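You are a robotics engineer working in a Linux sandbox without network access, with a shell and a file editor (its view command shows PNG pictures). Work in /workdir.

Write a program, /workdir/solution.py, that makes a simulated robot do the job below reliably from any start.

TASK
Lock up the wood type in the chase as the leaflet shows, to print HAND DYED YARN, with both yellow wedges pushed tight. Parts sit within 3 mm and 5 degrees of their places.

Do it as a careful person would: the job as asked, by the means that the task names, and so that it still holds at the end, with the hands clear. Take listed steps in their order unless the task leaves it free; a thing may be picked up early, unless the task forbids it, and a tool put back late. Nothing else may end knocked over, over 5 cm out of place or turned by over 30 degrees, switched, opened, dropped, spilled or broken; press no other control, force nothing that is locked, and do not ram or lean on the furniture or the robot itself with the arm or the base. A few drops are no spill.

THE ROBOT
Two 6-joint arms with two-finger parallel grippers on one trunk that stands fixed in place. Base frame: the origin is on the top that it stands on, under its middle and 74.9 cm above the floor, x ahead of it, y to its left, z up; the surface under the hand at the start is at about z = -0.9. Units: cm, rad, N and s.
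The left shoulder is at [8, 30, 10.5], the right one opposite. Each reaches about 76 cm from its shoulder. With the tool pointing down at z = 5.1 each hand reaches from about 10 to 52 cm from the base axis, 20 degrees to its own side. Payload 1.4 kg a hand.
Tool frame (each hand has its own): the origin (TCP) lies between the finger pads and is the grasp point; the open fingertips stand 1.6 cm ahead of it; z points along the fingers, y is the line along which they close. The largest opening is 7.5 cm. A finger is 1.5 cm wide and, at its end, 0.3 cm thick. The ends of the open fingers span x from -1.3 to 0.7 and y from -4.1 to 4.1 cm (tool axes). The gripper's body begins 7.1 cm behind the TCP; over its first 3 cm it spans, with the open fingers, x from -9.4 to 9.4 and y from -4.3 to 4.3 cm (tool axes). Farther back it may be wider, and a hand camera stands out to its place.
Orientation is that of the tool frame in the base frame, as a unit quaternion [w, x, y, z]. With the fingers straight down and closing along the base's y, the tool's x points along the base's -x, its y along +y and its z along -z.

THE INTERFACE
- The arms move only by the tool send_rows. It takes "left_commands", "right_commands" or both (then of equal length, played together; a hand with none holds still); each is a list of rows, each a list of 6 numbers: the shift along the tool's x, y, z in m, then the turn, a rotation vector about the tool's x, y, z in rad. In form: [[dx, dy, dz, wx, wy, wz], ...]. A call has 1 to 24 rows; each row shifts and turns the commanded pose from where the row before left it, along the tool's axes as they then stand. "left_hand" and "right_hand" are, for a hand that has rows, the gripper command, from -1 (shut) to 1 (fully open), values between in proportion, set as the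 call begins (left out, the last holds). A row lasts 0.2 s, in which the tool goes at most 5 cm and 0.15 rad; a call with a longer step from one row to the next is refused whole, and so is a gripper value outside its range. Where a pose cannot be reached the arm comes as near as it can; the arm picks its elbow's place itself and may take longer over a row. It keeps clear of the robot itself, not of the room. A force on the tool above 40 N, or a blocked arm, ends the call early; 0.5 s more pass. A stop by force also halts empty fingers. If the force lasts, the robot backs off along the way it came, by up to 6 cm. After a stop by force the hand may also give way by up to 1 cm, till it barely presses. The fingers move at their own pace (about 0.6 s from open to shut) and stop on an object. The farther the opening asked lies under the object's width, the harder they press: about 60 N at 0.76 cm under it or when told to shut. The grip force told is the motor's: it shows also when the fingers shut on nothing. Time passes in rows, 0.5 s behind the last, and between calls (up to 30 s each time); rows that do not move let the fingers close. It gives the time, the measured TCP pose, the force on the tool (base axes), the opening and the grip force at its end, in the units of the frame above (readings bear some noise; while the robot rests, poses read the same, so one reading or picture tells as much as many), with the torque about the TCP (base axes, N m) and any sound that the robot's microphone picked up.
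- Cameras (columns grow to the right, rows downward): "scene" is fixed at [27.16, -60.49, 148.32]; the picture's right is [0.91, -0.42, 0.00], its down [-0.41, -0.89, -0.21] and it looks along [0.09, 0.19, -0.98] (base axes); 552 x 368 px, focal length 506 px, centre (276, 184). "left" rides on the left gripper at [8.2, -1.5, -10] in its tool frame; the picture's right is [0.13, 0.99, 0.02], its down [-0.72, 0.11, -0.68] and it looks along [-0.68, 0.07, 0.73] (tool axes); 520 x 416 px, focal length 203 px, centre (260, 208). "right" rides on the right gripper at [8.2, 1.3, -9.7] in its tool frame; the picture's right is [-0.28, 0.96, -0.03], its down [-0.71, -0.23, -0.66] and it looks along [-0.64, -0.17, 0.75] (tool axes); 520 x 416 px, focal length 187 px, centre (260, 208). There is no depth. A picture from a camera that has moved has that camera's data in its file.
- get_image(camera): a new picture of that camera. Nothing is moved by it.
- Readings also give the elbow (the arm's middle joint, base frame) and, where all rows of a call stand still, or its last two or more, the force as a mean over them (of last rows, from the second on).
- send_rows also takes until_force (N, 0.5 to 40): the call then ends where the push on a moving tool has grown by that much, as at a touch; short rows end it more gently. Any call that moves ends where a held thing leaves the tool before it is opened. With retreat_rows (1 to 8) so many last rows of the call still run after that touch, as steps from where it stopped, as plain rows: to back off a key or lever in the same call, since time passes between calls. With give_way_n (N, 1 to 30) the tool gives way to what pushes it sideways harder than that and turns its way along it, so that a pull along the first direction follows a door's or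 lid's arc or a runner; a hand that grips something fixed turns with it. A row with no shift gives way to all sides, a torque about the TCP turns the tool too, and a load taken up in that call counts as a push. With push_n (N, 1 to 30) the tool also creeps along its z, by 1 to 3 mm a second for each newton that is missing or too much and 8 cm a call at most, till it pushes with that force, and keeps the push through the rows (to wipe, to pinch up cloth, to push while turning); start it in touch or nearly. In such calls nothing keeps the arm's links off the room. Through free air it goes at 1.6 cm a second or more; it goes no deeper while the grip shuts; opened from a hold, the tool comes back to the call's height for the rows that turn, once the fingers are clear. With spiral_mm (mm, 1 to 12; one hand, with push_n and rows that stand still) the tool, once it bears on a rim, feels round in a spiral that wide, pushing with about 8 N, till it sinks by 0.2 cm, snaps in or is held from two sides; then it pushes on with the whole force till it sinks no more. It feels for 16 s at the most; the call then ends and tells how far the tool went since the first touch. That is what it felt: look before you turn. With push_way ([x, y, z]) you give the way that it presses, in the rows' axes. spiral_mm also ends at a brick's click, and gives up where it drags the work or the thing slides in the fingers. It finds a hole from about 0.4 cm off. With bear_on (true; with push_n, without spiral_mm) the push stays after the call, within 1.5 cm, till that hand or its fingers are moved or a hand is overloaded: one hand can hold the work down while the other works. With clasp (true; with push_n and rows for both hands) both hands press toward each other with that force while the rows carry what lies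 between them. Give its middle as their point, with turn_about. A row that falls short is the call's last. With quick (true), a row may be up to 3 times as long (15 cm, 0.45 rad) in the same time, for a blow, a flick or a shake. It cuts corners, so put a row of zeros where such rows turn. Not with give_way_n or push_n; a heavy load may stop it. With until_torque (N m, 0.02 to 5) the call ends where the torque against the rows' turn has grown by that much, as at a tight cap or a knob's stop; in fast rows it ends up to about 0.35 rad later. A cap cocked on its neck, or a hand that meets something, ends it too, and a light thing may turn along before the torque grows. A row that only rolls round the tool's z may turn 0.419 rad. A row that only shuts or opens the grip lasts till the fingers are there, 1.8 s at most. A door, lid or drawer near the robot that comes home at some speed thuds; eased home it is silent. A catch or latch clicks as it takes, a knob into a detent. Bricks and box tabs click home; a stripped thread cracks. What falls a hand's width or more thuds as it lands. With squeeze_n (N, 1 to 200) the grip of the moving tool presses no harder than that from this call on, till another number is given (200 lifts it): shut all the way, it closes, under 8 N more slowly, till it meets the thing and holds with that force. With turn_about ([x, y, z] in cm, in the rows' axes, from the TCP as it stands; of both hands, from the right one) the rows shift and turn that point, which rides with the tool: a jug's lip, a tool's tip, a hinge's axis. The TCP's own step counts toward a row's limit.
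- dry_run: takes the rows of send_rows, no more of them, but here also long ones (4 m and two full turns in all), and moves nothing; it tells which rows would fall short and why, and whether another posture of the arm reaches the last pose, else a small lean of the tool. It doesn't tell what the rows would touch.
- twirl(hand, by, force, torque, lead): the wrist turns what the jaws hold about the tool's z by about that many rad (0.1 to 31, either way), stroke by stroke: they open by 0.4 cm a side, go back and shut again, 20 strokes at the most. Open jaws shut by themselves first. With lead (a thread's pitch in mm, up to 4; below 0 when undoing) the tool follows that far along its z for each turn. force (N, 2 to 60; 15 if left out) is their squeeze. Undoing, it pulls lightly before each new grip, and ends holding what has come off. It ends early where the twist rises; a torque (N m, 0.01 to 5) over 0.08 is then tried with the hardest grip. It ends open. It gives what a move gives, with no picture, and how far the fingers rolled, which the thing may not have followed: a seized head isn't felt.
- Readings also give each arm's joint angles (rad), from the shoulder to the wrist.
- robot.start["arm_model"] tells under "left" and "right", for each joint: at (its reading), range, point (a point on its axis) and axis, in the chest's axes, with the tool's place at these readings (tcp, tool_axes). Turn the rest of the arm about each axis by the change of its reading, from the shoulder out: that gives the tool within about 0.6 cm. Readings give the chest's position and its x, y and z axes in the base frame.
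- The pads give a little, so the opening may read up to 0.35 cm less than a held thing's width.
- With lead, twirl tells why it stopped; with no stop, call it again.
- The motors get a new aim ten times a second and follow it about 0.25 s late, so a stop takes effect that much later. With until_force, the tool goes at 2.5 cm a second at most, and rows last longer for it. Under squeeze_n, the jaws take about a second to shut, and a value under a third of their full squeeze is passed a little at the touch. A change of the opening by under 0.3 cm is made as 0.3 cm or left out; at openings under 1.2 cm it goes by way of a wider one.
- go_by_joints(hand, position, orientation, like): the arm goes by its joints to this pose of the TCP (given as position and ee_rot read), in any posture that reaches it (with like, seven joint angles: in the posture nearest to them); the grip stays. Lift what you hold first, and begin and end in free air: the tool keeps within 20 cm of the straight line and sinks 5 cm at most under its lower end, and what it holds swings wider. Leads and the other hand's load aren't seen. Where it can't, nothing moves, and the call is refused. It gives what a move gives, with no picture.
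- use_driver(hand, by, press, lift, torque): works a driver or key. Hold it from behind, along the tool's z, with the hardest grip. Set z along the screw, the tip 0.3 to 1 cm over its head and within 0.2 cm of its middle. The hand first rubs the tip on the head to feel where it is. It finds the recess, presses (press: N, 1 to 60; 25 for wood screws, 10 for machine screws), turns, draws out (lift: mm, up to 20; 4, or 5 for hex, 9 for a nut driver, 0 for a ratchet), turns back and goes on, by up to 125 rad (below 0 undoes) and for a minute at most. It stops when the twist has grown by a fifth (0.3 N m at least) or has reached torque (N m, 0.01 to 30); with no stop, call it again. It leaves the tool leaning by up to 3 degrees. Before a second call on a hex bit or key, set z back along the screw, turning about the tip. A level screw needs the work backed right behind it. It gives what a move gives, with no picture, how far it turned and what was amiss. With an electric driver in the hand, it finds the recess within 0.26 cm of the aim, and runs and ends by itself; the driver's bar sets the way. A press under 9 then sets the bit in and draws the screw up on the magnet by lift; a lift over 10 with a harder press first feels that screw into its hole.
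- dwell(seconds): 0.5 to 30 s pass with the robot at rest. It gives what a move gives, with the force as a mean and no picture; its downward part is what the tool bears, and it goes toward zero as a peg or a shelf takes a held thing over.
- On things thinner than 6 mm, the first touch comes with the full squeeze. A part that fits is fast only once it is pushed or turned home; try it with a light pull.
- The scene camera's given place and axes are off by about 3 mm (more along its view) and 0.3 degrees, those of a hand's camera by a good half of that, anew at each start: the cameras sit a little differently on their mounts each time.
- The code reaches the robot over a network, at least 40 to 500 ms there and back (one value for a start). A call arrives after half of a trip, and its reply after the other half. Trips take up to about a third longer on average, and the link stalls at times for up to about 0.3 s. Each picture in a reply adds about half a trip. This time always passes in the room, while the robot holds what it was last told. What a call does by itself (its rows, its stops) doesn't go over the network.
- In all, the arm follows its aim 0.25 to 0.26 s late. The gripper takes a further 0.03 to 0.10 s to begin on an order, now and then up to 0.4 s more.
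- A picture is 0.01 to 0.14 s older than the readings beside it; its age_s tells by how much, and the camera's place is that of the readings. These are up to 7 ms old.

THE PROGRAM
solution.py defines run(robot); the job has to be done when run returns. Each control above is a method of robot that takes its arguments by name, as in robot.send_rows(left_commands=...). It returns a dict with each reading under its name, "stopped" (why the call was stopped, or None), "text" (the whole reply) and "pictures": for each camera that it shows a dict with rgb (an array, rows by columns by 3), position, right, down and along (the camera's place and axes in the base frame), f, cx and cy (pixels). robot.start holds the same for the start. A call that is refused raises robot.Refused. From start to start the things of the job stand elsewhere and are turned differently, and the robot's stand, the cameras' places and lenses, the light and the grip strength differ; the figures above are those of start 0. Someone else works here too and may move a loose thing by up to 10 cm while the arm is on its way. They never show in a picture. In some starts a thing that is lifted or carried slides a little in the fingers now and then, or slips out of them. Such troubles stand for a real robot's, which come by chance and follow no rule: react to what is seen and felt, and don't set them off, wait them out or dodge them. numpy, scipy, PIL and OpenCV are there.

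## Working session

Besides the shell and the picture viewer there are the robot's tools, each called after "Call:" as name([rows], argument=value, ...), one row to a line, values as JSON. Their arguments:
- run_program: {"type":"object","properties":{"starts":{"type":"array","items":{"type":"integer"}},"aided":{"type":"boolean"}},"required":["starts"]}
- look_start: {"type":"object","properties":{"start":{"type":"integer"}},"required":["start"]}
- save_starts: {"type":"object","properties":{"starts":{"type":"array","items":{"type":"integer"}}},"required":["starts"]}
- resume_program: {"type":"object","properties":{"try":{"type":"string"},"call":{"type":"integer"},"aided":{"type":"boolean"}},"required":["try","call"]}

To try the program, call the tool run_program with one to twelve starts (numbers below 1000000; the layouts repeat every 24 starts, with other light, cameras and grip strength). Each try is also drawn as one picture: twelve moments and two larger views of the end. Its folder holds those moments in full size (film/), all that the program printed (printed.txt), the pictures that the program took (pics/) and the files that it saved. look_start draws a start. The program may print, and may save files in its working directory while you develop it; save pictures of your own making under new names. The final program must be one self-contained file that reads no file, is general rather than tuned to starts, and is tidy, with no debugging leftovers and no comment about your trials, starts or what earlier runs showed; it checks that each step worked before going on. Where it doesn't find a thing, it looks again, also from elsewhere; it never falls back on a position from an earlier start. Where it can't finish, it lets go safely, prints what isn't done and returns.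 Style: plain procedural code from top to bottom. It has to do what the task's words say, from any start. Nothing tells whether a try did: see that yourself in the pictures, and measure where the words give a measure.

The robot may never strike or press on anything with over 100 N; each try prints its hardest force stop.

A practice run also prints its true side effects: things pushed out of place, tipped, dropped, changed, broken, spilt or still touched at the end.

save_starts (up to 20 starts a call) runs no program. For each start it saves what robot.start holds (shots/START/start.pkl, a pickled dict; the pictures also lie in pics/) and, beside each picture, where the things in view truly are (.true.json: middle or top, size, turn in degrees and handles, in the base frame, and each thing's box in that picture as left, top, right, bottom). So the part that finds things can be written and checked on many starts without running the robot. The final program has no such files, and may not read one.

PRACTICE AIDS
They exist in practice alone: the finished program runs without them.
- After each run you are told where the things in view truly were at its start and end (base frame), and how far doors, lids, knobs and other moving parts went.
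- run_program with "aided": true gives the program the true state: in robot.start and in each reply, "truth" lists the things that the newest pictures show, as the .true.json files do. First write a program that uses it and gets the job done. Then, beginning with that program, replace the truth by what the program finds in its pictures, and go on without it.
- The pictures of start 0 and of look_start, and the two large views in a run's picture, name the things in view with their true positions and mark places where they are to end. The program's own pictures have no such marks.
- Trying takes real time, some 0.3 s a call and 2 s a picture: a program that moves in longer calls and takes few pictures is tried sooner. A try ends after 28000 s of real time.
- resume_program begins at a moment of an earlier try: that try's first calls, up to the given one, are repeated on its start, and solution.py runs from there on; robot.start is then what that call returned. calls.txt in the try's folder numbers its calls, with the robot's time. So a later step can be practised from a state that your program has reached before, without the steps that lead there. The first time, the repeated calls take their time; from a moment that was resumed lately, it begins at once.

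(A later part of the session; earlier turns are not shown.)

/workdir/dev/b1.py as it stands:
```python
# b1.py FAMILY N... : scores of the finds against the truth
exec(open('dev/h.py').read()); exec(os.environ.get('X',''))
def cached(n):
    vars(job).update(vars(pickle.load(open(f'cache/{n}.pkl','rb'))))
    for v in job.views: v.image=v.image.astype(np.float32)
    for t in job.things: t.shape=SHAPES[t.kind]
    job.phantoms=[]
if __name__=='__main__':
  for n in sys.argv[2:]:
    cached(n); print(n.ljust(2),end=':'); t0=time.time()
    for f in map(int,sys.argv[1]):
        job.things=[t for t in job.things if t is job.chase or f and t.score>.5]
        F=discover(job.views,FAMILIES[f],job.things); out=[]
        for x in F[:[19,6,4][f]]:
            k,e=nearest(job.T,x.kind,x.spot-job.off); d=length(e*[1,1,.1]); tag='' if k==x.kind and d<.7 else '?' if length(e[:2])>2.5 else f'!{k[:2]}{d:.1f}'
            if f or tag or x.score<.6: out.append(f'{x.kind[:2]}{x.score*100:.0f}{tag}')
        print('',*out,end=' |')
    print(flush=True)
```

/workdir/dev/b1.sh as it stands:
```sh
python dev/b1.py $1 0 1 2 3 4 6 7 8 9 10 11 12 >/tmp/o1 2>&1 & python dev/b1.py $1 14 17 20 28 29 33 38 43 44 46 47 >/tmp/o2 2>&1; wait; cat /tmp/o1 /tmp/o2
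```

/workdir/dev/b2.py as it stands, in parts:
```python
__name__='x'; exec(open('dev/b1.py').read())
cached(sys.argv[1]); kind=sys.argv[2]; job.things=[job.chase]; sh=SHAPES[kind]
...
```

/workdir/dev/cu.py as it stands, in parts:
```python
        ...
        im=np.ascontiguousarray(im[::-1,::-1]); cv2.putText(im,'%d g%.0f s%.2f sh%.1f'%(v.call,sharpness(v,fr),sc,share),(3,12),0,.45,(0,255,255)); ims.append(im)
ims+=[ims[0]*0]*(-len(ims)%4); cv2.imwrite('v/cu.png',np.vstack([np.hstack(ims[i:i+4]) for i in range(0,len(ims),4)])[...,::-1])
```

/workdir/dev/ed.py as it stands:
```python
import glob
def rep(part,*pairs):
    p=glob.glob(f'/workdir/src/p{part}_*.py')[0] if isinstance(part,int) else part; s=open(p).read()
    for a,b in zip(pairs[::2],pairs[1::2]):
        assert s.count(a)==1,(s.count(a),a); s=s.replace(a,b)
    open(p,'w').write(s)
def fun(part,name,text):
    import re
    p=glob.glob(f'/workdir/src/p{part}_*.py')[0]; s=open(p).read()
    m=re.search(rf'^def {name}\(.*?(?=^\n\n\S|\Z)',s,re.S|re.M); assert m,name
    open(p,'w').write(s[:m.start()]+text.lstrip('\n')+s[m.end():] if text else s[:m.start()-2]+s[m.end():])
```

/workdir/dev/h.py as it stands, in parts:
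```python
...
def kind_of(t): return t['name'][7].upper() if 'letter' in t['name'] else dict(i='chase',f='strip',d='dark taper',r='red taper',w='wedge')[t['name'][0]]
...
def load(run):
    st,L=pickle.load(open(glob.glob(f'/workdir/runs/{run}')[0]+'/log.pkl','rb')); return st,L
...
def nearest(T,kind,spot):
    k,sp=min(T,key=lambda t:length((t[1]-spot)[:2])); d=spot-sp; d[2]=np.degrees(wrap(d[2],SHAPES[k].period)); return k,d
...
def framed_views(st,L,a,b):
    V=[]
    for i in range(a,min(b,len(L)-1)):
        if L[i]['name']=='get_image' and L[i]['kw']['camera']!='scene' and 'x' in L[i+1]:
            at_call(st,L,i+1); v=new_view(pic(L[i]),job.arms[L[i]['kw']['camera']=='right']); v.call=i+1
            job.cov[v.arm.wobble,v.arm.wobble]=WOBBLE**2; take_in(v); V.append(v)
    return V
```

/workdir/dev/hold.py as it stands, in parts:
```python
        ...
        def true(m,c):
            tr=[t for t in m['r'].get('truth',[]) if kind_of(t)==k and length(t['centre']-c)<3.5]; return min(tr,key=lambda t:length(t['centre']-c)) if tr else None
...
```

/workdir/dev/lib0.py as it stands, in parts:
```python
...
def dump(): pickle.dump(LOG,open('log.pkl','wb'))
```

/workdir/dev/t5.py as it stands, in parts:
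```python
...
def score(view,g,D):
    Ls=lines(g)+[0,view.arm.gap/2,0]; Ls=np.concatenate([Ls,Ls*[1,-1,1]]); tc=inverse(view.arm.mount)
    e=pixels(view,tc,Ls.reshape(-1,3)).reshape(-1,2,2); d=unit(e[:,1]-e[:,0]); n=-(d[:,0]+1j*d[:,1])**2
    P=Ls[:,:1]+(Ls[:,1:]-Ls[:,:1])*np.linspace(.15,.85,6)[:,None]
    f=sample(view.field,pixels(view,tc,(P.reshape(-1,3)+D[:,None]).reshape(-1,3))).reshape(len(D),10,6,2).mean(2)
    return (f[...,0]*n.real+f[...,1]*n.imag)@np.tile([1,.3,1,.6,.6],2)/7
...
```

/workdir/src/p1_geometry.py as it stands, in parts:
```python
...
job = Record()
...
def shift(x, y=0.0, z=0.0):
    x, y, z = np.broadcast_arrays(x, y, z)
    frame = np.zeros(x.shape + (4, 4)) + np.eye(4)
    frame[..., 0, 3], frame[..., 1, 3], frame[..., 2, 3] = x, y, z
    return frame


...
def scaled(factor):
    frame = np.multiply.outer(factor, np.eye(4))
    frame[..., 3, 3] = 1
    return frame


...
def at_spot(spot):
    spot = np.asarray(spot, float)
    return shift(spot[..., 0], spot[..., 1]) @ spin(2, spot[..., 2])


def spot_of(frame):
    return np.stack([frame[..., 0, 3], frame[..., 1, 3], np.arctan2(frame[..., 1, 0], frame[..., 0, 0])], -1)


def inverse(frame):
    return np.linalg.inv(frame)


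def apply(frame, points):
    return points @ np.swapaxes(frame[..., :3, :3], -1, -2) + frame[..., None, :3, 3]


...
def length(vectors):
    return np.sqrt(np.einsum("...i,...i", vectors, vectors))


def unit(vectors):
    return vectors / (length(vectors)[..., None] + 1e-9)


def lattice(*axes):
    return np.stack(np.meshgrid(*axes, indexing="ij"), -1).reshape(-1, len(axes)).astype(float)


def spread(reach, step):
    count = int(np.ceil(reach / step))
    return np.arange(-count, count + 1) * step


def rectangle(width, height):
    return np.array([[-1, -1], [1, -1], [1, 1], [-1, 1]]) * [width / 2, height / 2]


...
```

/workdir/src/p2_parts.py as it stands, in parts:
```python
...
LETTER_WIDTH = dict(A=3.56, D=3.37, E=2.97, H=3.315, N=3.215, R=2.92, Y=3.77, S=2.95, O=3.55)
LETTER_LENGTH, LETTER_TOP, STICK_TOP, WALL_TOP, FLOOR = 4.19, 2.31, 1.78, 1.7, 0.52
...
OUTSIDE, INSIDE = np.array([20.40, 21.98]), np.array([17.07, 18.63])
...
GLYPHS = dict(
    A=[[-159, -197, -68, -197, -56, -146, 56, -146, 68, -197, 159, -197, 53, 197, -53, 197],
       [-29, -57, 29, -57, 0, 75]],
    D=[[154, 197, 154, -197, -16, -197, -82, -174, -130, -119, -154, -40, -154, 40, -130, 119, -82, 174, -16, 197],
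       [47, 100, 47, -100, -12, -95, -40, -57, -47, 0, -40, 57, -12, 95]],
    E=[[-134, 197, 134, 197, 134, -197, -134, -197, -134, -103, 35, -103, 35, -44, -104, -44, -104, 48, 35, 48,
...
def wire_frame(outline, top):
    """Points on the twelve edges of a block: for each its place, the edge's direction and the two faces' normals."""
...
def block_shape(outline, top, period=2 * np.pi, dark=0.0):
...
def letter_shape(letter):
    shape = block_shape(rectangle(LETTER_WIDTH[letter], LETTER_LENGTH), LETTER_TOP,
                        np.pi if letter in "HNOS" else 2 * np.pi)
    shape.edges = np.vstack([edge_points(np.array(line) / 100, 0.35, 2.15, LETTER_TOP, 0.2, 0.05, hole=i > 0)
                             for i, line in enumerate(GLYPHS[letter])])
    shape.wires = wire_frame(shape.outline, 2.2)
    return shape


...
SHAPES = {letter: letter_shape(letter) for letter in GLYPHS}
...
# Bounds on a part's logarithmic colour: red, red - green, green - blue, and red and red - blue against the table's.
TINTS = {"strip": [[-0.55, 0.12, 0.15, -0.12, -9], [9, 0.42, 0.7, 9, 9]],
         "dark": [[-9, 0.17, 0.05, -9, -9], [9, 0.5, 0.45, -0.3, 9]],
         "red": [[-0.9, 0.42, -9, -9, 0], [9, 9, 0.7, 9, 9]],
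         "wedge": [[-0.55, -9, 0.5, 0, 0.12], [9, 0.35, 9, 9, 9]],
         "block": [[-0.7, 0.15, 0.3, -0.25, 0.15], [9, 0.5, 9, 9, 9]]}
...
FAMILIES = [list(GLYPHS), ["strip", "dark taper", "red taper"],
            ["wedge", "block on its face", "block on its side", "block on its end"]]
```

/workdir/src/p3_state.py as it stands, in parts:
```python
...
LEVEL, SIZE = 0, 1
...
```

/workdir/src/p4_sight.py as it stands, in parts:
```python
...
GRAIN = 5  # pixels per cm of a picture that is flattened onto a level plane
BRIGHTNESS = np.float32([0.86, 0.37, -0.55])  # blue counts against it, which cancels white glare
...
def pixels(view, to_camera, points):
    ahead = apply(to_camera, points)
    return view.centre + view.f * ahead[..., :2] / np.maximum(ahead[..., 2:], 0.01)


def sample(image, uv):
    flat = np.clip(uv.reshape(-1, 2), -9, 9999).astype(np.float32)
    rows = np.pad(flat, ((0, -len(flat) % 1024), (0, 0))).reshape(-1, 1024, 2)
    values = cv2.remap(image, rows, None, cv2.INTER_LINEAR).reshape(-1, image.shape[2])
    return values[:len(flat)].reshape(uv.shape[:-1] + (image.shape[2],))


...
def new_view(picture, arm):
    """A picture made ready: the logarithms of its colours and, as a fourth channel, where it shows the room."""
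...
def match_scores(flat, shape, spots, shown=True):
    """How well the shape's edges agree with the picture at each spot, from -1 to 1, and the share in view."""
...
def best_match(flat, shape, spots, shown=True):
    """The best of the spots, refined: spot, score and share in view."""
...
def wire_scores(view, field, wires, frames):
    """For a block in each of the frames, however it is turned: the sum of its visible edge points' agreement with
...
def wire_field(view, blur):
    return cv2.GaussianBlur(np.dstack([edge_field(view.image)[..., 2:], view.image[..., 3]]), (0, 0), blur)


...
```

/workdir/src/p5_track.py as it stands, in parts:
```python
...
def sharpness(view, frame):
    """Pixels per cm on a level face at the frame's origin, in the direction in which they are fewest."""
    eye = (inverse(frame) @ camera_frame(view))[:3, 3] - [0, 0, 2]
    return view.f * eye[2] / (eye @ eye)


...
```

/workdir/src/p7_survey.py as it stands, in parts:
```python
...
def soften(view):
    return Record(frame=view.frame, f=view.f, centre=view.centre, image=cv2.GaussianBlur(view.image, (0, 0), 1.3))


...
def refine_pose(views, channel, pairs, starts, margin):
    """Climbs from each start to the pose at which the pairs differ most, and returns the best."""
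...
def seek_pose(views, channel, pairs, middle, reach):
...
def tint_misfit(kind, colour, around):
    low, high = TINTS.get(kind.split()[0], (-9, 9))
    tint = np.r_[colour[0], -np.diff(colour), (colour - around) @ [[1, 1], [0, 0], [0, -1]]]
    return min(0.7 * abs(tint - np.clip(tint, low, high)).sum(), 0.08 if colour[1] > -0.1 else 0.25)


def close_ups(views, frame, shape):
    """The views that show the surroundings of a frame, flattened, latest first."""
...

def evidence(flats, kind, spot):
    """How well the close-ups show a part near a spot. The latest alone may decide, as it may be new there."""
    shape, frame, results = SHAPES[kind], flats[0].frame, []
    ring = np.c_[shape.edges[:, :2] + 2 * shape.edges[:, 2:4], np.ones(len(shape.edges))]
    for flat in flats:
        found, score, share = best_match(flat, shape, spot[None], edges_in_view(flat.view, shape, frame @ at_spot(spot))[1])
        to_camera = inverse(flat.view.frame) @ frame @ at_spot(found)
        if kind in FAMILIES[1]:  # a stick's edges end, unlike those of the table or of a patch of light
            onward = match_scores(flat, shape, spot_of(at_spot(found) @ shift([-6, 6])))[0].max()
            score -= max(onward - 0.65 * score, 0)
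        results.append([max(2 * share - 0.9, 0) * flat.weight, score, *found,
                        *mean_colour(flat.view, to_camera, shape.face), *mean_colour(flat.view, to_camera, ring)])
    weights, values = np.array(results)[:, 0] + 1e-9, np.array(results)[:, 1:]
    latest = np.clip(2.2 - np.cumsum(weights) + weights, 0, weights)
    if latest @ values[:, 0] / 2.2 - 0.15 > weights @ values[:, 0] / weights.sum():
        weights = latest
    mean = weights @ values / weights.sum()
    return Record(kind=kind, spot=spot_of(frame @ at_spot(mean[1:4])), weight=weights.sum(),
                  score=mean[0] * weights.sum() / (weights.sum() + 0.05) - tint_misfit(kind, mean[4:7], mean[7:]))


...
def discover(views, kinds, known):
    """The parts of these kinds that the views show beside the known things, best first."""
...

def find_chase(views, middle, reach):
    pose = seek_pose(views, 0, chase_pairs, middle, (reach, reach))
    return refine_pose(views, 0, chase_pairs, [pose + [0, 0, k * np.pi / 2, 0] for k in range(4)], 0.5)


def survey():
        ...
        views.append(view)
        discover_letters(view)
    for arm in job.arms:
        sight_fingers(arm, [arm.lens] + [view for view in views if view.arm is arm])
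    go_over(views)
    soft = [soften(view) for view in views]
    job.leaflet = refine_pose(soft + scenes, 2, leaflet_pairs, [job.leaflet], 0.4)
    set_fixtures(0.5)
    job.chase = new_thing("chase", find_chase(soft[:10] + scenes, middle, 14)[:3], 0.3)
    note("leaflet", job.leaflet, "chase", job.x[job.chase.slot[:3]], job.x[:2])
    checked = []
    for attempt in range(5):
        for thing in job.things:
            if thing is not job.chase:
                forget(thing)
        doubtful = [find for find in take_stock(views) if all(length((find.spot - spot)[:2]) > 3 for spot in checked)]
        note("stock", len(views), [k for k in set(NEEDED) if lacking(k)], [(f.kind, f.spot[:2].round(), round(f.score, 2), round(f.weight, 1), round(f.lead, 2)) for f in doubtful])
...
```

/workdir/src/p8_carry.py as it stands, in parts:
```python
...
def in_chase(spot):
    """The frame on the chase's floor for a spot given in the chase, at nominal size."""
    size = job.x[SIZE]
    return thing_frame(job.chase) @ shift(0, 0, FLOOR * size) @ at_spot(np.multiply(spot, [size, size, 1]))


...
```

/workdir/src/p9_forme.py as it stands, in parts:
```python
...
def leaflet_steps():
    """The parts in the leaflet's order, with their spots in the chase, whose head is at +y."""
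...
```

```bash
cd /workdir && cat > dev/b3.py <<'E'
# b3.py N:family:rank ... : the two best crops of finds
__name__='x'; exec(open('dev/b1.py').read()); ims=[]; S=int(os.environ.get('S',200))
for a in sys.argv[1:]:
    n,f,*rs=a.split(':'); f=int(f); cached(n); job.things=[t for t in job.things if t is job.chase or f and t.score>.5]; Fs=discover(job.views,FAMILIES[f],job.things)
    for r in rs:
        x=Fs[int(r)]; sh=SHAPES[x.kind]; fr=shift(0,0,job.x[LEVEL])@at_spot(x.spot)@scaled(job.x[SIZE])
        for fl in (sorted(close_ups(job.views,fr,sh),key=lambda f:-f.weight)*2)[:int(os.environ.get('N',1))]:
            v=fl.view; u=pixels(v,inverse(v.frame)@fr,np.c_[sh.outline,np.full(4,sh.top)]); Z=S/2/max(np.ptp(u,axis=0).max()*.75,25)
            im=cv2.warpAffine(v.rgb,np.c_[np.eye(2)*Z,S/2-Z*u.mean(0)],(S,S),flags=cv2.INTER_CUBIC)
            for c in (u-u.mean(0))*Z+S/2: cv2.drawMarker(im,tuple(np.round(c).astype(int)),(0,255,0),0,3)
            im=np.ascontiguousarray(im[::-1,::-1]); cv2.putText(im,'%s %s %.2f w%.1f'%(n,x.kind[-6:],x.score,x.weight),(3,12),0,.4,(0,255,255)); ims.append(im)
ims+=[ims[0]*0]*(-len(ims)%6); cv2.imwrite('v/cu.png',np.vstack([np.hstack(ims[i:i+6]) for i in range(0,len(ims),6)])[...,::-1])
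E
python dev/b3.py 1:1:3:4:5 11:1:4 6:1:4 33:1:4 20:1:3 43:1:4 43:2:1 2:2:1:2 11:2:2:3 3:2:2 0:2:2:3 7:2:2 8:2:2
```

```text
(no output)
```

View /workdir/v/cu.png

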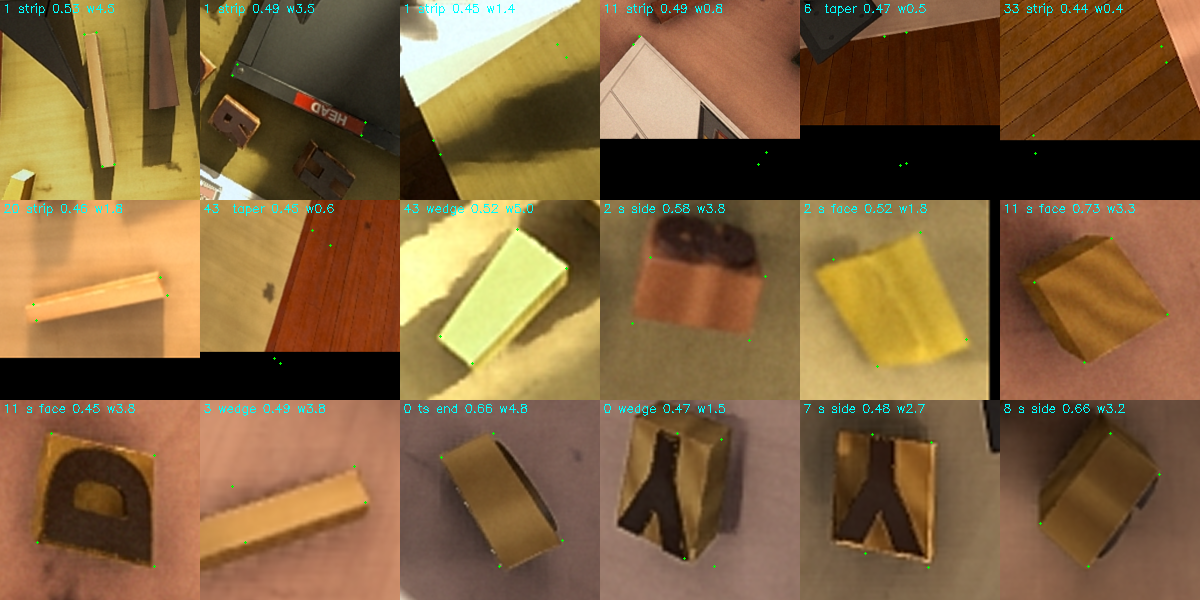

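```bash
cd /workdir && cat > dev/b4.py <<'E'
__name__='x'; exec(open('dev/b1.py').read())
for n in sys.argv[1:]:
    cached(n); soft=[soften(v) for v in job.views]+[soften(new_view(p,None)) for p in job.scenes]
    k,e=nearest(job.T,'chase',job.x[job.chase.slot[:3]]); pose=np.r_[job.x[job.chase.slot[:3]],job.x[SIZE]]; pose[2]-=np.round(e[2]/90)*np.pi/2
    P=[refine_pose(soft[:10]+soft[-2:],0,chase_pairs,[pose+[0,0,k*np.pi/2,0]],.5) for k in range(4)]
    print(n,*['%.0f'%(100*label_score(soft,p)) for p in P],'scene',*['%.0f'%(100*label_score(soft[-1:],p)) for p in P],end=' | ')
E
cat > /tmp/e.py <<'E'
exec(open('dev/ed.py').read())
fun(7,'find_chase','''
def label_score(views, pose):
    """How much redder than the wall beside it the chase's HEAD label would be."""
    frame = shift(0, 0, job.x[LEVEL]) @ at_spot(pose) @ scaled(pose[3])
    points = lattice(10.2 + spread(1, 0.5), [-2.8, -2, 2, 2.8, -8, -6, 6, 8], [WALL_TOP])
    values = np.array([sample(view.image, pixels(view, inverse(view.frame) @ frame, points)) for view in views]).reshape(-1, 5, 2, 4, 4)
    redness = np.median(values[..., 0] - values[..., 1], 3) @ [1, -1]
    return (redness * (values[..., 3].min((2, 3)) > 0.99)).max(1).mean()


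def find_chase(views, middle, reach):
    """The chase's spot."""
    pose = seek_pose(views, 0, chase_pairs, middle, (reach, reach))
    poses = [refine_pose(views, 0, chase_pairs, [pose + [0, 0, k * np.pi / 2, 0]], 0.5) for k in range(4)]
    return max(poses, key=lambda pose: label_score(views, pose))[:3]
''')
rep(7,'find_chase(soft[:10] + scenes, middle, 14)[:3]','find_chase(soft + scenes, middle, 12)')
E
python /tmp/e.py; python dev/b4.py 0 1 2 3 4 6 7 8 9 10 11 12 14 17 20 28 29 33 38 43 44 46 47; echo; sh dev/b1.sh 0
```

```text
0 0 7 -0 0 scene -0 18 1 1 | 1 0 7 0 0 scene 8 12 2 1 | 2 0 12 0 0 scene 0 73 2 -0 | 3 0 11 0 0 scene 1 55 1 1 | 4 0 15 0 0 scene 0 28 2 0 | 6 0 9 0 1 scene -0 32 -0 -1 | 7 0 10 0 0 scene -0 28 2 -0 | 8 0 14 0 0 scene 0 44 1 1 | 9 0 8 0 0 scene 1 44 1 -0 | 10 -0 13 0 0 scene 0 58 1 0 | 11 0 8 0 0 scene -0 13 1 1 | 12 0 19 0 0 scene 1 57 1 1 | 14 0 23 0 0 scene 0 62 0 0 | 17 0 13 0 0 scene 1 56 2 0 | 20 0 23 0 0 scene -0 51 1 0 | 28 -0 17 0 1 scene 0 40 1 -0 | 29 -0 7 0 -0 scene 0 26 0 0 | 33 -0 11 0 1 scene -1 44 -0 1 | 38 0 12 0 0 scene -0 33 0 1 | 43 3 4 0 0 scene 0 43 1 0 | 44 0 16 0 0 scene -0 49 1 0 | 46 0 12 0 0 scene -0 41 1 1 | 47 0 15 0 0 scene 0 52 1 0 | 
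0 : S55? D54 N44? D39? A37!da8.6 N36? N35!st8.8 Y35? |
1 : D76!D1.3 D73!D1.3 Y72!Y1.8 Y71!Y1.6 N67!N1.5 A59!A1.5 E58!E1.9 H57!H1.4 D56!D1.5 N54!N1.5 R48!R1.5 A44!A1.4 N42? N39? N38!re10.0 N38? N36? S36? A35? |
2 : O80? N44!st9.1 Y41? N40? N39? N39? Y37? |
3 : O80? S58? A42 N41!da9.4 A38? N37? N35? N35!st8.9 |
4 : Y65!Y0.8 N61!N0.8 S60? A60 A56!A0.8 H48? A41? N40? N39? A37? N37? |
6 : O69? A60 A56 O42? N40!da8.6 N39? N38!re8.5 N37? N35? |
7 : O63? E57 S46? A39? H37? N36? N36? N36? |
8 : D54? N39!st8.8 N39? N38? N36? N36!da9.8 Y35? |
9 : N42? N41? A39? N37? H37? N36? N36!da9.6 |
10: O66? S60? N43? N41? A39? N37? N36? |
11: N60 S56? N39!da9.1 N36? A34? A33!st7.9 N32? N32? |
12: O75? S59? D42? N39!da9.0 N38? N37? N34? A34? A33? |
14: O77? R52 N40? A40? N37? N36? A34? N34!da9.3 Y33!A1.2 |
17: O78? O44? N43!da9.8 N42? A42? N39? N38? |
20: D44? N43!st8.7 N41!da9.2 N41? Y38? Y37? H35? |
28: D79!D0.8 Y69!Y1.0 N66!N0.9 A64!A0.7 S63? A59!A0.8 H48? D41? N41? Y35!we10.6 A35? N35? |
29: S53? N41? N40? N35? A34? N34!st8.6 N34? |
33: N41!da9.4 N40? N37? N36? R34? D34? H34? |
38: O79? A51 N39? A38? N38? N37? N37? N32? |
43: A57 S43? N40? N39!da9.8 Y36? A36? Y33? N33? |
44: N36? Y36? N35!da8.7 N35? N34!st8.5 H34? N34? |
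46: O63? A58 S54? N44? N37? A34? Y34? N33? |
47: S49? N41!da9.6 N36? D35? N34? A34? N34!re9.8 |
```

```bash
cd /workdir && cat > /tmp/e.py <<'E'
exec(open('dev/ed.py').read())
fun(7,'label_score','''
def label_score(views, pose):
    """How much redder than the wall beside it the chase's HEAD label would be."""
    frame = shift(0, 0, job.x[LEVEL]) @ at_spot(pose) @ scaled(pose[3])
    points = lattice([WALL_TOP], 10.2 + spread(1, 0.5), [-2.8, -2, 2, 2.8, -8, -6, 6, 8])[:, ::-1]
    values = np.reshape([sample(view.image, pixels(view, inverse(view.frame) @ frame, points)) for view in views], (-1, 5, 2, 4, 4))
    redness = np.median(values[..., 0] - values[..., 1], 3) @ [1, -1]
    seen = values[..., 3].min((1, 2, 3)) > 0.99
    return np.tanh(redness.max(1) / 0.25) @ seen / (seen.sum() + 1)
''')
E
python /tmp/e.py; python dev/b4.py 0 1 11 29 43; echo; cat > dev/b5.py <<'E'
__name__='x'; exec(open('dev/b1.py').read())
R=[]
def pattern(k):
    P=lattice(spread(LETTER_WIDTH[k]/2-.4,.2),spread(1.8,.2)); d=np.prod([[cv2.pointPolygonTest(np.float32(l).reshape(-1,2)/100,p,True) >0 and 1 or -1 for p in P] for l in GLYPHS[k]],0)*(-1)**(len(GLYPHS[k])-1)
    e=np.min([[abs(cv2.pointPolygonTest(np.float32(l).reshape(-1,2)/100,p,True)) for p in P] for l in GLYPHS[k]],0); m=e>.12
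    return np.c_[P,np.full(len(P),2.28)][m],d[m]
PAT={k:pattern(k) for k in GLYPHS}
for n in sys.argv[2:]:
    cached(n); job.things=[job.chase]
    for x in discover(job.views,FAMILIES[0],job.things)[:22]:
        k,e=nearest(job.T,x.kind,x.spot-job.off); true=k==x.kind and length(e[:2])<2.2; sh=SHAPES[x.kind]
        fr=shift(0,0,job.x[LEVEL])@at_spot(x.spot)@scaled(job.x[SIZE]); rows=[]
        for f in close_ups(job.views,fr,sh):
            sp,sc,share=best_match(f,sh,np.zeros((1,3))); v=f.view; P,d=PAT[x.kind]; val=sample(v.image,pixels(v,inverse(v.frame)@fr@at_spot(sp),P)); 
            if not hasattr(v,'wf'): v.wf=wire_field(v,.8)
            a,c=wire_scores(v,v.wf,sh.wires,(fr@at_spot(sp))[None]); i,o=val[d>0,:3],val[d<0,:3]; w=val[:,0]-val[:,2]
            rows.append([max(2*share-.9,0)*f.weight+1e-9,a[0]/(c[0]+2),-np.corrcoef(val[:,:3]@BRIGHTNESS,d)[0,1],-np.corrcoef(w,d)[0,1],*np.median(i,0),*np.median(o,0)])
        if rows: rows=np.nan_to_num(rows); R.append((n,x.kind,true,x.score,x.weight,*(rows[:,0]@rows[:,1:]/rows[:,0].sum())))
pickle.dump(R,open(sys.argv[1],'wb'))
E
python dev/b5.py /tmp/r1 0 1 2 3 4 6 7 8 9 10 11 12 2>&1 | tail -3 & python dev/b5.py /tmp/r2 14 17 20 28 29 33 38 43 44 46 47 2>&1 | tail -3; wait; python - <<'E'
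import pickle,numpy as np
np.set_printoptions(precision=2,suppress=True,linewidth=170)
R=pickle.load(open('/tmp/r1','rb'))+pickle.load(open('/tmp/r2','rb')); R=[r for r in R if r[1] not in 'SO' and r[4]>.4]
X=np.array([r[3:] for r in R]); t=np.array([r[2] for r in R]); X=np.c_[X[:,:5],X[:,5],X[:,5]-X[:,6],X[:,6]-X[:,7],X[:,8]-X[:,9],X[:,9]-X[:,10]]
print('score weight wire nccB nccW | in r, r-g, g-b | out r-g, g-b')
print(np.percentile(X[t],[0,2,10,50,90,100],axis=0)); print(np.percentile(X[~t],[0,10,50,90,98,100],axis=0))
s=X[:,0]+.3*(X[:,4]-.7)+.3*(X[:,2]-.5)
for i in np.argsort(np.where(t,s,9))[:5]: print(R[i][:3],X[i],s[i].round(2))
for i in np.argsort(np.where(t,9,-s))[:7]: print(R[i][:3],X[i],s[i].round(2))
E
```

```text
0 82 -0 4 4 scene 49 2 5 -1 | 1 56 4 8 9 scene 22 2 1 12 | 11 75 4 1 3 scene 44 2 -0 2 | 29 78 3 0 -4 scene 48 2 3 -0 | 43 64 3 1 15 scene 48 3 -0 -1 | 
score weight wire nccB nccW | in r, r-g, g-b | out r-g, g-b
[[ 0.42  0.48  0.31  0.19  0.18 -1.62  0.1  -0.01  0.09  0.21]
 [ 0.54  1.24  0.34  0.61  0.61 -1.4   0.12  0.04  0.18  0.28]
 [ 0.61  2.06  0.38  0.8   0.74 -1.31  0.15  0.08  0.21  0.32]
 [ 0.7   3.37  0.45  0.93  0.87 -1.14  0.25  0.14  0.32  0.43]
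 [ 0.78  5.04  0.5   0.97  0.95 -0.86  0.32  0.22  0.41  0.56]
 [ 0.82  6.77  0.55  0.99  0.97 -0.33  0.37  0.3   0.46  0.7 ]]
[[ 0.29  0.41 -0.03 -0.42 -0.59 -1.42  0.05  0.02  0.09  0.  ]
 [ 0.32  0.99  0.01 -0.17 -0.32 -0.96  0.18  0.17  0.16  0.18]
 [ 0.36  3.24  0.1   0.29  0.2  -0.54  0.31  0.32  0.29  0.36]
 [ 0.41  4.93  0.24  0.6   0.42 -0.26  0.64  0.58  0.67  0.63]
 [ 0.44  5.85  0.31  0.72  0.57 -0.04  0.72  0.75  0.76  0.87]
 [ 0.54  7.26  0.36  0.85  0.79 -0.02  0.77  0.96  0.8   1.05]]
('0', 'D', np.True_) [ 0.54  3.84  0.32  0.65  0.18 -0.33  0.1   0.05  0.09  0.21] 0.33
('3', 'A', np.True_) [ 0.42  3.31  0.36  0.73  0.76 -0.97  0.23  0.14  0.31  0.32] 0.39
('1', 'R', np.True_) [ 0.48  3.58  0.36  0.19  0.59 -0.68  0.24  0.21  0.25  0.34] 0.4
('1', 'A', np.True_) [ 0.44  3.09  0.36  0.73  0.86 -1.33  0.19  0.07  0.32  0.37] 0.44
('38', 'A', np.True_) [ 0.51  0.48  0.43  0.87  0.59 -1.02  0.29  0.3   0.28  0.47] 0.45
('8', 'D', False) [ 0.54  1.3   0.32  0.85  0.79 -1.29  0.22  0.16  0.32  0.51] 0.52
('28', 'H', False) [ 0.48  1.81  0.24  0.64  0.37 -0.58  0.66  0.22  0.66  0.25] 0.31
('4', 'H', False) [ 0.48  1.4   0.28  0.56  0.32 -0.53  0.54  0.58  0.54  0.63] 0.31
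('17', 'N', np.False_) [ 0.42  3.19  0.13  0.37  0.46 -0.36  0.48  0.36  0.51  0.43] 0.23
('2', 'N', False) [ 0.4   5.43  0.33  0.38  0.26 -0.32  0.72  0.23  0.76  0.25] 0.22
('1', 'A', False) [ 0.34  1.96  0.16  0.66  0.62 -0.88  0.13  0.45  0.15  0.6 ] 0.21
('6', 'N', False) [ 0.39  3.22  0.15  0.48  0.46 -0.54  0.27  0.27  0.3   0.38] 0.21
```

```bash
cd /workdir && cat > /tmp/e.py <<'E'
exec(open('dev/ed.py').read())
rep(2,'''    shape.wires = wire_frame(shape.outline, 2.2)
''','''    shape.block = block_shape(shape.outline, 2.2)
    shape.wires = shape.block.wires
''')
rep(7,'''        if kind in FAMILIES[1]:  # a stick's edges end, unlike those of the table or of a patch of light
            onward = match_scores(flat, shape, spot_of(at_spot(found) @ shift([-6, 6])))[0].max()
            score -= max(onward - 0.65 * score, 0)
        results.append([max(2 * share - 0.9, 0) * flat.weight, score, *found,''','''        results.append([max(2 * share - 0.9, 0) * flat.weight, score + second_opinion(flat, kind, found, score), *found,''',
'''def evidence(''','''def second_opinion(flat, kind, spot, score):
    """What to add to a match's score. A stick's edges end, unlike those of the table or of a patch of light.
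    A letter stands on a block, which is yellower than its face."""
    shape = SHAPES[kind]
    if kind in FAMILIES[1]:
        return min(0.65 * score - match_scores(flat, shape, spot_of(at_spot(spot) @ shift([-6, 6])))[0].max(), 0)
    if kind not in GLYPHS:
        return 0
    sides = np.repeat([0.22, -0.22], len(shape.edges))
    edges = np.tile(shape.edges, (2, 1))
    points = apply(at_spot(spot), np.c_[edges[:, :2] + sides[:, None] * edges[:, 2:4], 0 * sides])
    yellow = sample(flat.image, points[:, :2] * GRAIN + flat.half) @ [1, 0, -1, 0]
    block = match_scores(flat, shape.block, spot[None])[0][0]
    return 0.15 * min(unit(yellow - yellow.mean()) @ unit(sides) - 0.5, 0.25) + 0.3 * min(block - 0.35, 0.1)


def evidence(''')
rep(7,'''low, high = TINTS.get(kind.split()[0], (-9, 9))''','''low, high = TINTS["letter" if kind in GLYPHS else kind.split()[0]]''')
rep(2,'''TINTS = {"strip"''','''TINTS = {"letter": [[-9, 0, 0, -9, -9], [9, 0.48, 0.6, 9, 9]],
         "strip"''')
E
python /tmp/e.py; sh dev/b1.sh 0 | cut -c1-150
```

```text
0 : S61? D48 R27? Y24? D24? A23? N23? N23? |
1 : D83!D1.3 D79!D1.3 Y78!Y1.8 Y76!Y1.6 N74!N1.5 E63!E1.9 A63!A1.5 H62!H1.4 D60!D1.5 N57!N1.5 R52!R1.5 A47!A1.4 N36? N34? S34? A26? N25? N24? Y23? |
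2 : O85? N35? N31!st9.1 N29? Y24? R23? N23? |
3 : O85? S63? A39 N26? N26!da9.4 N25!da9.0 N23!st8.9 Y22? |
4 : Y68!Y0.8 S66? N65!N0.8 A61!A0.8 H38? N38? N24? N24!da9.0 R23? N22? |
6 : O75? A58 S39? N29? N28!da8.6 H28? N25? N24!st9.0 |
7 : O67? E59 S48? N27? H26? N24? N23!we9.0 N20? |
8 : D59? N28? N28? N27? N27!st8.8 H26!da10.0 R25? |
9 : N39? N29? D28? Y27? N26? D26? A26? |
10: O65? S65? Y27? N26? N26? Y26? N25? |
11: S62? N26!da9.1 N24? N21? Y21? Y18? N18? |
12: O80? S61? E57 N32? N26!da9.0 N21? N21? N18? N16? N16? |
14: O82? R57 N35? N26? A26? D25? N25? Y24!A1.2 N23!da9.3 |
17: O83? S45? N32!da9.8 N30? N28? A27? N26? |
20: N36? D36? N31!st8.7 N29? H28? N26!da9.2 E25? |
28: D85!D0.8 Y74!Y1.0 N72!N0.9 A70!A0.7 S69? A64!A0.8 N37? N30? N24!re8.8 Y23!we10.6 D22? O22? |
29: S59? A32? A28? N27? N27? N27!re9.8 R23? |
33: D34? N29? N29? N24!da9.4 E24? N22? D22? |
38: O86? A47 N34? A26? N24? Y23? D23? N20? |
43: S40? N32? N28!da9.8 N19? N18!st8.2 N17!st8.6 N17? |
44: N29? N24!da8.7 N23? A21? N21!st8.5 Y20? N16? |
46: O70? S60? N42? A23? N18? N17!st9.3 N15? |
47: S54? N30? N24!da9.6 N24? N23? R21? N20? |
```

```bash
cd /workdir && N=3 python dev/b3.py 3:0:13 0:0:12 1:0:11 6:0:13 43:0:12 46:0:14
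```

```text
(no output)
```

View /workdir/v/cu.png

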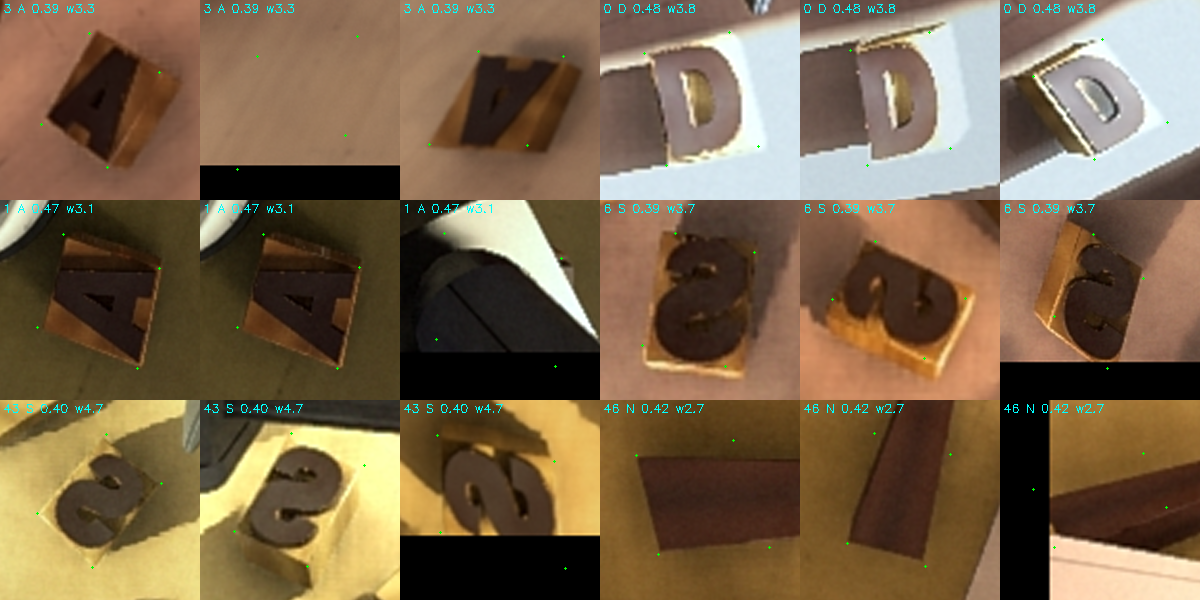

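```bash
cd /workdir && for s in 3 8 9 11; do echo == $s; grep -E ' end (dark|red|wedge)' runs/018_start$s/notes.txt | cut -d' ' -f3- | tr '\n' ';' | sed 's/  */ /g'; echo; grep ' press ' runs/018_start$s/notes.txt | awk '{printf "%s:%s ", $3,$4}'; echo; python dev/end.py 018_start$s | tail -3 | cut -c1-400; done; cat dev/end.py; grep -h '"name"' -A22 shots/3/pics/000_scene.true.json | grep -iE 'goal|place|end' | head; python -c "
import json;d=json.load(open('shots/3/pics/000_scene.true.json'));print(d.keys(),d['things'][1])"
```

```text
== 3
dark taper [-0.04 -0.63 -0.19];red taper [ 0.09 0.05 -0.61];wedge [0.19 0.55 0.89];wedge [0.07 0. 0.07];
3:-0.06 3:-0.06 3:0.04 3:0.03 3:-0.34 5:-0.20 7:-0.10 9:0.02 11:0.16 12:0.48 12:0.45 3:-0.05 5:0.00 7:0.07 9:0.14 11:0.24 12:0.26 12:0.29 
A [-0.59 -3.67] [0.03 0.01 0.  ] [0.59 2.84] [3.53 4.22 2.35]
Y [-0.29  1.75] [ 0.02 -0.02  0.  ] [0.59 2.84] [3.73 4.22 2.35]
dark taper [6.49 1.81] [ 0.   -0.03  0.  ] [0.59 2.45] [14.91  3.14  1.77]
== 8
dark taper [0.06 0.02 0.12];red taper [ 0.05 0.05 -0.51];wedge [0.16 0.53 1.44];wedge [-0.01 -0.03 0.04];
3:-0.05 3:-0.03 3:-3.00 3:-2.12 3:-0.42 5:-0.24 7:-0.23 9:-0.12 11:-0.04 12:0.17 12:0.26 3:-0.13 5:-0.07 7:0.10 9:0.20 11:0.33 12:0.37 12:0.37 
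A [-0.6  -3.62] [0.02 0.06 0.  ] [0.52 2.83] [3.56 4.19 2.3 ]
Y [-0.3   1.76] [ 0.01 -0.01  0.  ] [0.52 2.83] [3.77 4.19 2.3 ]
dark taper [6.54 1.82] [ 0.05 -0.02  0.  ] [0.52 2.41] [14.96  3.14  1.78]
== 9
dark taper [ 0.06 -0.07 0.11];red taper [ 0.18 0.02 -0.13];wedge [0.1 0.21 0.76];wedge [ 0.07 -0.06 -0.14];
3:-0.27 3:-0.27 3:-0.30 3:-0.26 3:-0.37 5:-0.32 7:-0.25 9:-0.13 11:-0.14 12:-0.07 12:-0.04 3:-0.19 5:-0.13 7:-0.02 9:0.07 11:0.17 12:0.23 12:0.26 
A [-0.07  7.24] [0.1  0.02 0.  ] [0.56 2.87] [3.52 4.17 2.32]
Y [-0.27  1.83] [0.04 0.05 0.  ] [0.56 2.87] [3.8  4.17 2.32]
dark taper [6.48 1.79] [-0.   -0.05  0.  ] [0.56 2.32] [14.93  3.06  1.76]
== 11
dark taper [0.08 0.13 0.18];red taper [ 0.07 0.06 -0.34];wedge [ 0.05 0.22 -0.74];wedge [-0. -0.15 -0.09];
3:-0.26 3:-0.07 3:-0.07 3:-0.04 3:-0.33 5:-0.25 7:-0.21 9:0.00 11:0.05 12:0.25 12:0.25 3:-0.11 5:-0.07 7:0.05 9:0.16 11:0.27 12:0.32 12:0.36 
A [-0.24  7.25] [-0.07  0.03  0.  ] [0.59 2.93] [3.52 4.2  2.34]
Y [ 3.08 -3.65] [0.03 0.02 0.  ] [0.59 2.93] [3.81 4.2  2.34]
dark taper [6.42 1.85] [-0.06  0.01  0.  ] [0.59 2.34] [14.94  3.12  1.76]
# true end state in the chase's frame (aided logs)
exec(open('dev/h.py').read())
st,L=load(sys.argv[1]); T={}
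for l in L:
    for t in l.get('r',{}).get('truth',[]): T[t.get('id',(t['name'],tuple(np.round(t['centre'][:2],0))))]=t
last=[l for l in L if l.get('r',{}).get('truth')][-1]
if len(sys.argv)>2: print(last['r']['truth'][0])
for l in L[::-1]:
    tr=l.get('r',{}).get('truth',[])
    if len(tr)>=14: break
c=[t for t in tr if 'chase' in t['name']][0]; s=sum(c['size'][:2])/42.38; C=at_spot([*c['centre'][:2],np.radians(c['yaw'])]); print('s',s,'est',L[-1]['x'][:2],c['foot_top_z'])
S=leaflet_steps()
for t in tr[1:]:
    k=kind_of(t); sp=spot_of(inverse(C)@at_spot([*t['centre'][:2],np.radians(t['yaw']+YAW0.get(k,0))]))/[s,s,1]
    b=min((x for x in S if x.kind==k),key=lambda x:length((x.spot-sp)[:2])); d=sp-b.spot; d[2]=np.degrees(wrap(d[2],SHAPES[k].period))
    print(k,sp[:2],d,np.round((np.array(t['foot_top_z'])-c['foot_top_z'][0])/s,2),np.array(t['size'])/s)
dict_keys(['time_s', 'things']) {'name': 'letter d block', 'centre': [48.2, 32.9, 0.7], 'size': [3.4, 4.3, 2.4], 'yaw': 130.0, 'tilt': 0, 'foot_top_z': [-0.5, 1.9], 'box': [111, 174, 124, 183]}
```

```bash
cd /workdir && ls runs/018_start8/film | tr '\n' ' '; python - <<'E'
exec(open('dev/h.py').read())
for s in (3,8,9,11):
    st,L=load(f'018_start{s}'); S=leaflet_steps(); out={}
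    for i,l in enumerate(L):
        tr=l.get('r',{}).get('truth',[])
        for t in tr:
            if 'chase' in t['name']: c=t
        for t in tr:
            if kind_of(t) in('wedge','red taper'):
                sc=sum(c['size'][:2])/42.38; C=at_spot([*c['centre'][:2],np.radians(c['yaw'])]); sp=spot_of(inverse(C)@at_spot([*t['centre'][:2],np.radians(t['yaw'])]))/[sc,sc,1]
                j,b=min(((j,x) for j,x in enumerate(S) if x.kind==kind_of(t)),key=lambda x:length((x[1].spot-sp)[:2])); d=(sp-b.spot)[:2]
                if length(d)<2: out.setdefault((j,tuple(d.round(2).tolist()),t['tilt']),i)
    print(s,len(L),out)
E
```

```text
00_0s.png 01_50s.png 02_95s.png 03_169s.png 04_315s.png 05_525s.png 06_722s.png 07_996s.png 08_1226s.png 09_1463s.png 10_1710s.png 11_2036s.png 3 818 {}
8 782 {}
9 818 {}
11 831 {}
```

View /workdir/runs/018_start8/film.png

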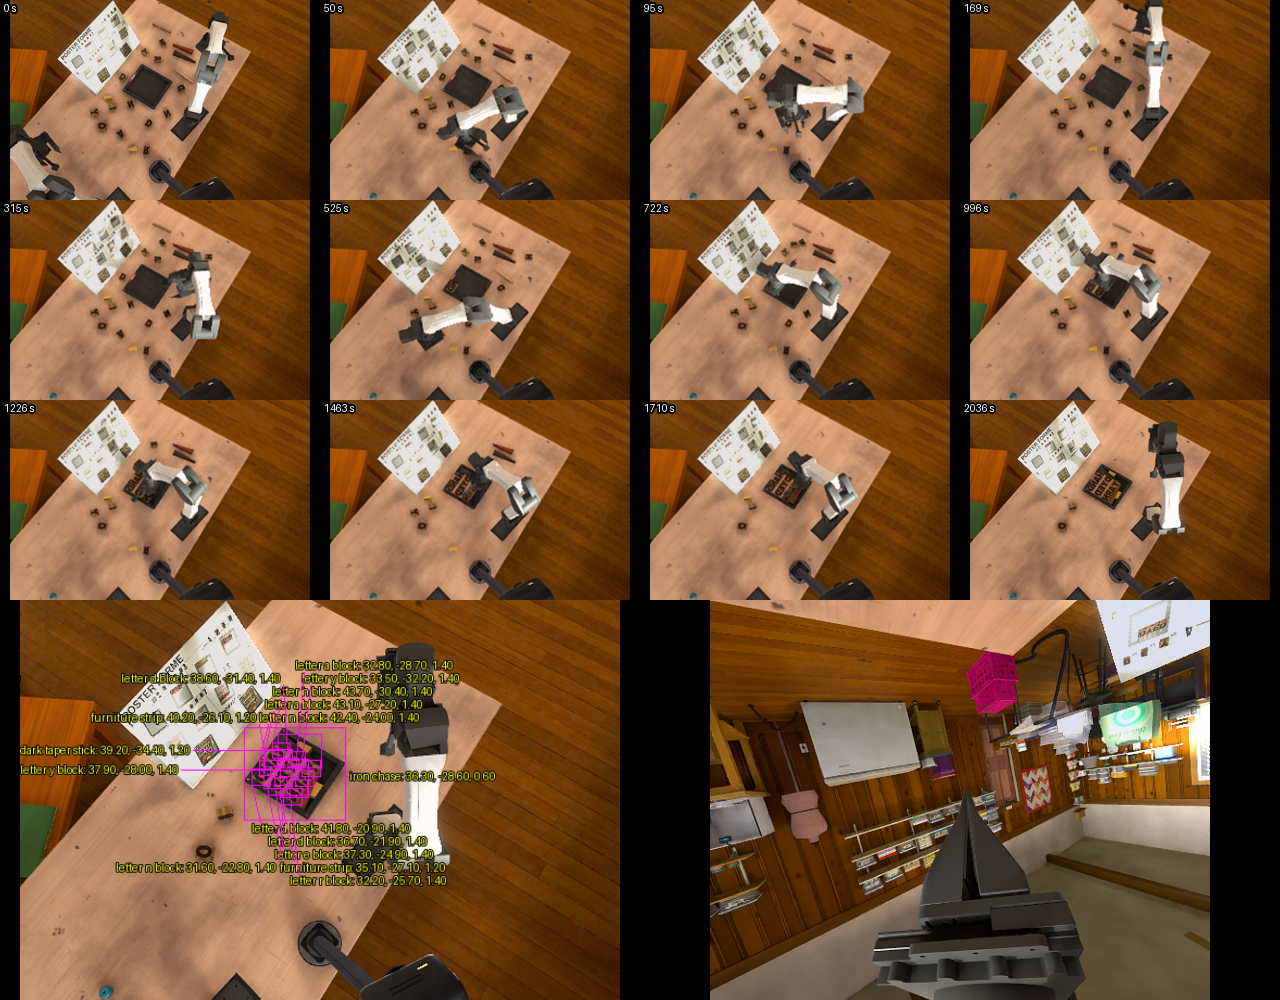

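```bash
cd /workdir && cat > dev/w1.py <<'E'
# w1.py RUN... : last views flattened on the wedges' top plane in the chase's frame, with the target outlines
exec(open('dev/h.py').read()); ims=[]; R=24
for run in sys.argv[1:]:
    st,L=load(run); V=framed_views(st,L,len(L)-int(os.environ.get('B',40)),len(L)); job.chase=[t for t in job.things if t.kind=='chase'][0]; S=leaflet_steps()
    for j in (-2,-1):
        fr=in_chase([*S[j].spot[:2],0])@scaled(job.x[SIZE]); P=lattice(spread(6,1/R)[::-1],spread(6,1/R),[2.08])[:,[1,0,2]]; n=int(len(P)**.5)
        v=max(V[(1 if j==-2 else -1):],key=lambda v:sharpness(v,fr)*sample(v.image,pixels(v,inverse(v.frame)@fr,lattice([-2,0,2],[-2,0,2],[2])))[:,3].mean()**2)
        im=sample(v.rgb,pixels(v,inverse(v.frame)@fr,P)).reshape(n,n,3); im=(255*(im/255.)**.6).astype(np.uint8); eye=(inverse(fr)@v.frame)[:3,3]
        for s in S+[Record(kind='chase',spot=np.zeros(3))]:
            sh=SHAPES[s.kind]; Q=apply(inverse(fr)@in_chase(s.spot)@scaled(job.x[SIZE]),np.c_[sh.outline,np.full(4,sh.top)] if s.kind!='chase' else np.c_[rectangle(*INSIDE),np.full(4,WALL_TOP-FLOOR)]); Q=eye+(Q-eye)*(eye[2]-2.08)/(eye[2]-Q[:,2:])
            for c in Q[:,:2]*[R,-R]+n//2: cv2.drawMarker(im,tuple(np.round(c).astype(int)),(0,255,0) if s.kind=='wedge' else (0,200,255),0,4)
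        cv2.putText(im,f'{run[9:]} {v.call} {eye.round()}',(3,12),0,.4,(0,255,255)); ims.append(im)
ims+=[ims[0]*0]*(-len(ims)%4); cv2.imwrite('v/cu.png',np.vstack([np.hstack(ims[i:i+4]) for i in range(0,len(ims),4)])[...,::-1])
E
python dev/w1.py 018_start{3,8,9,11}
```

```text
(no output)
```

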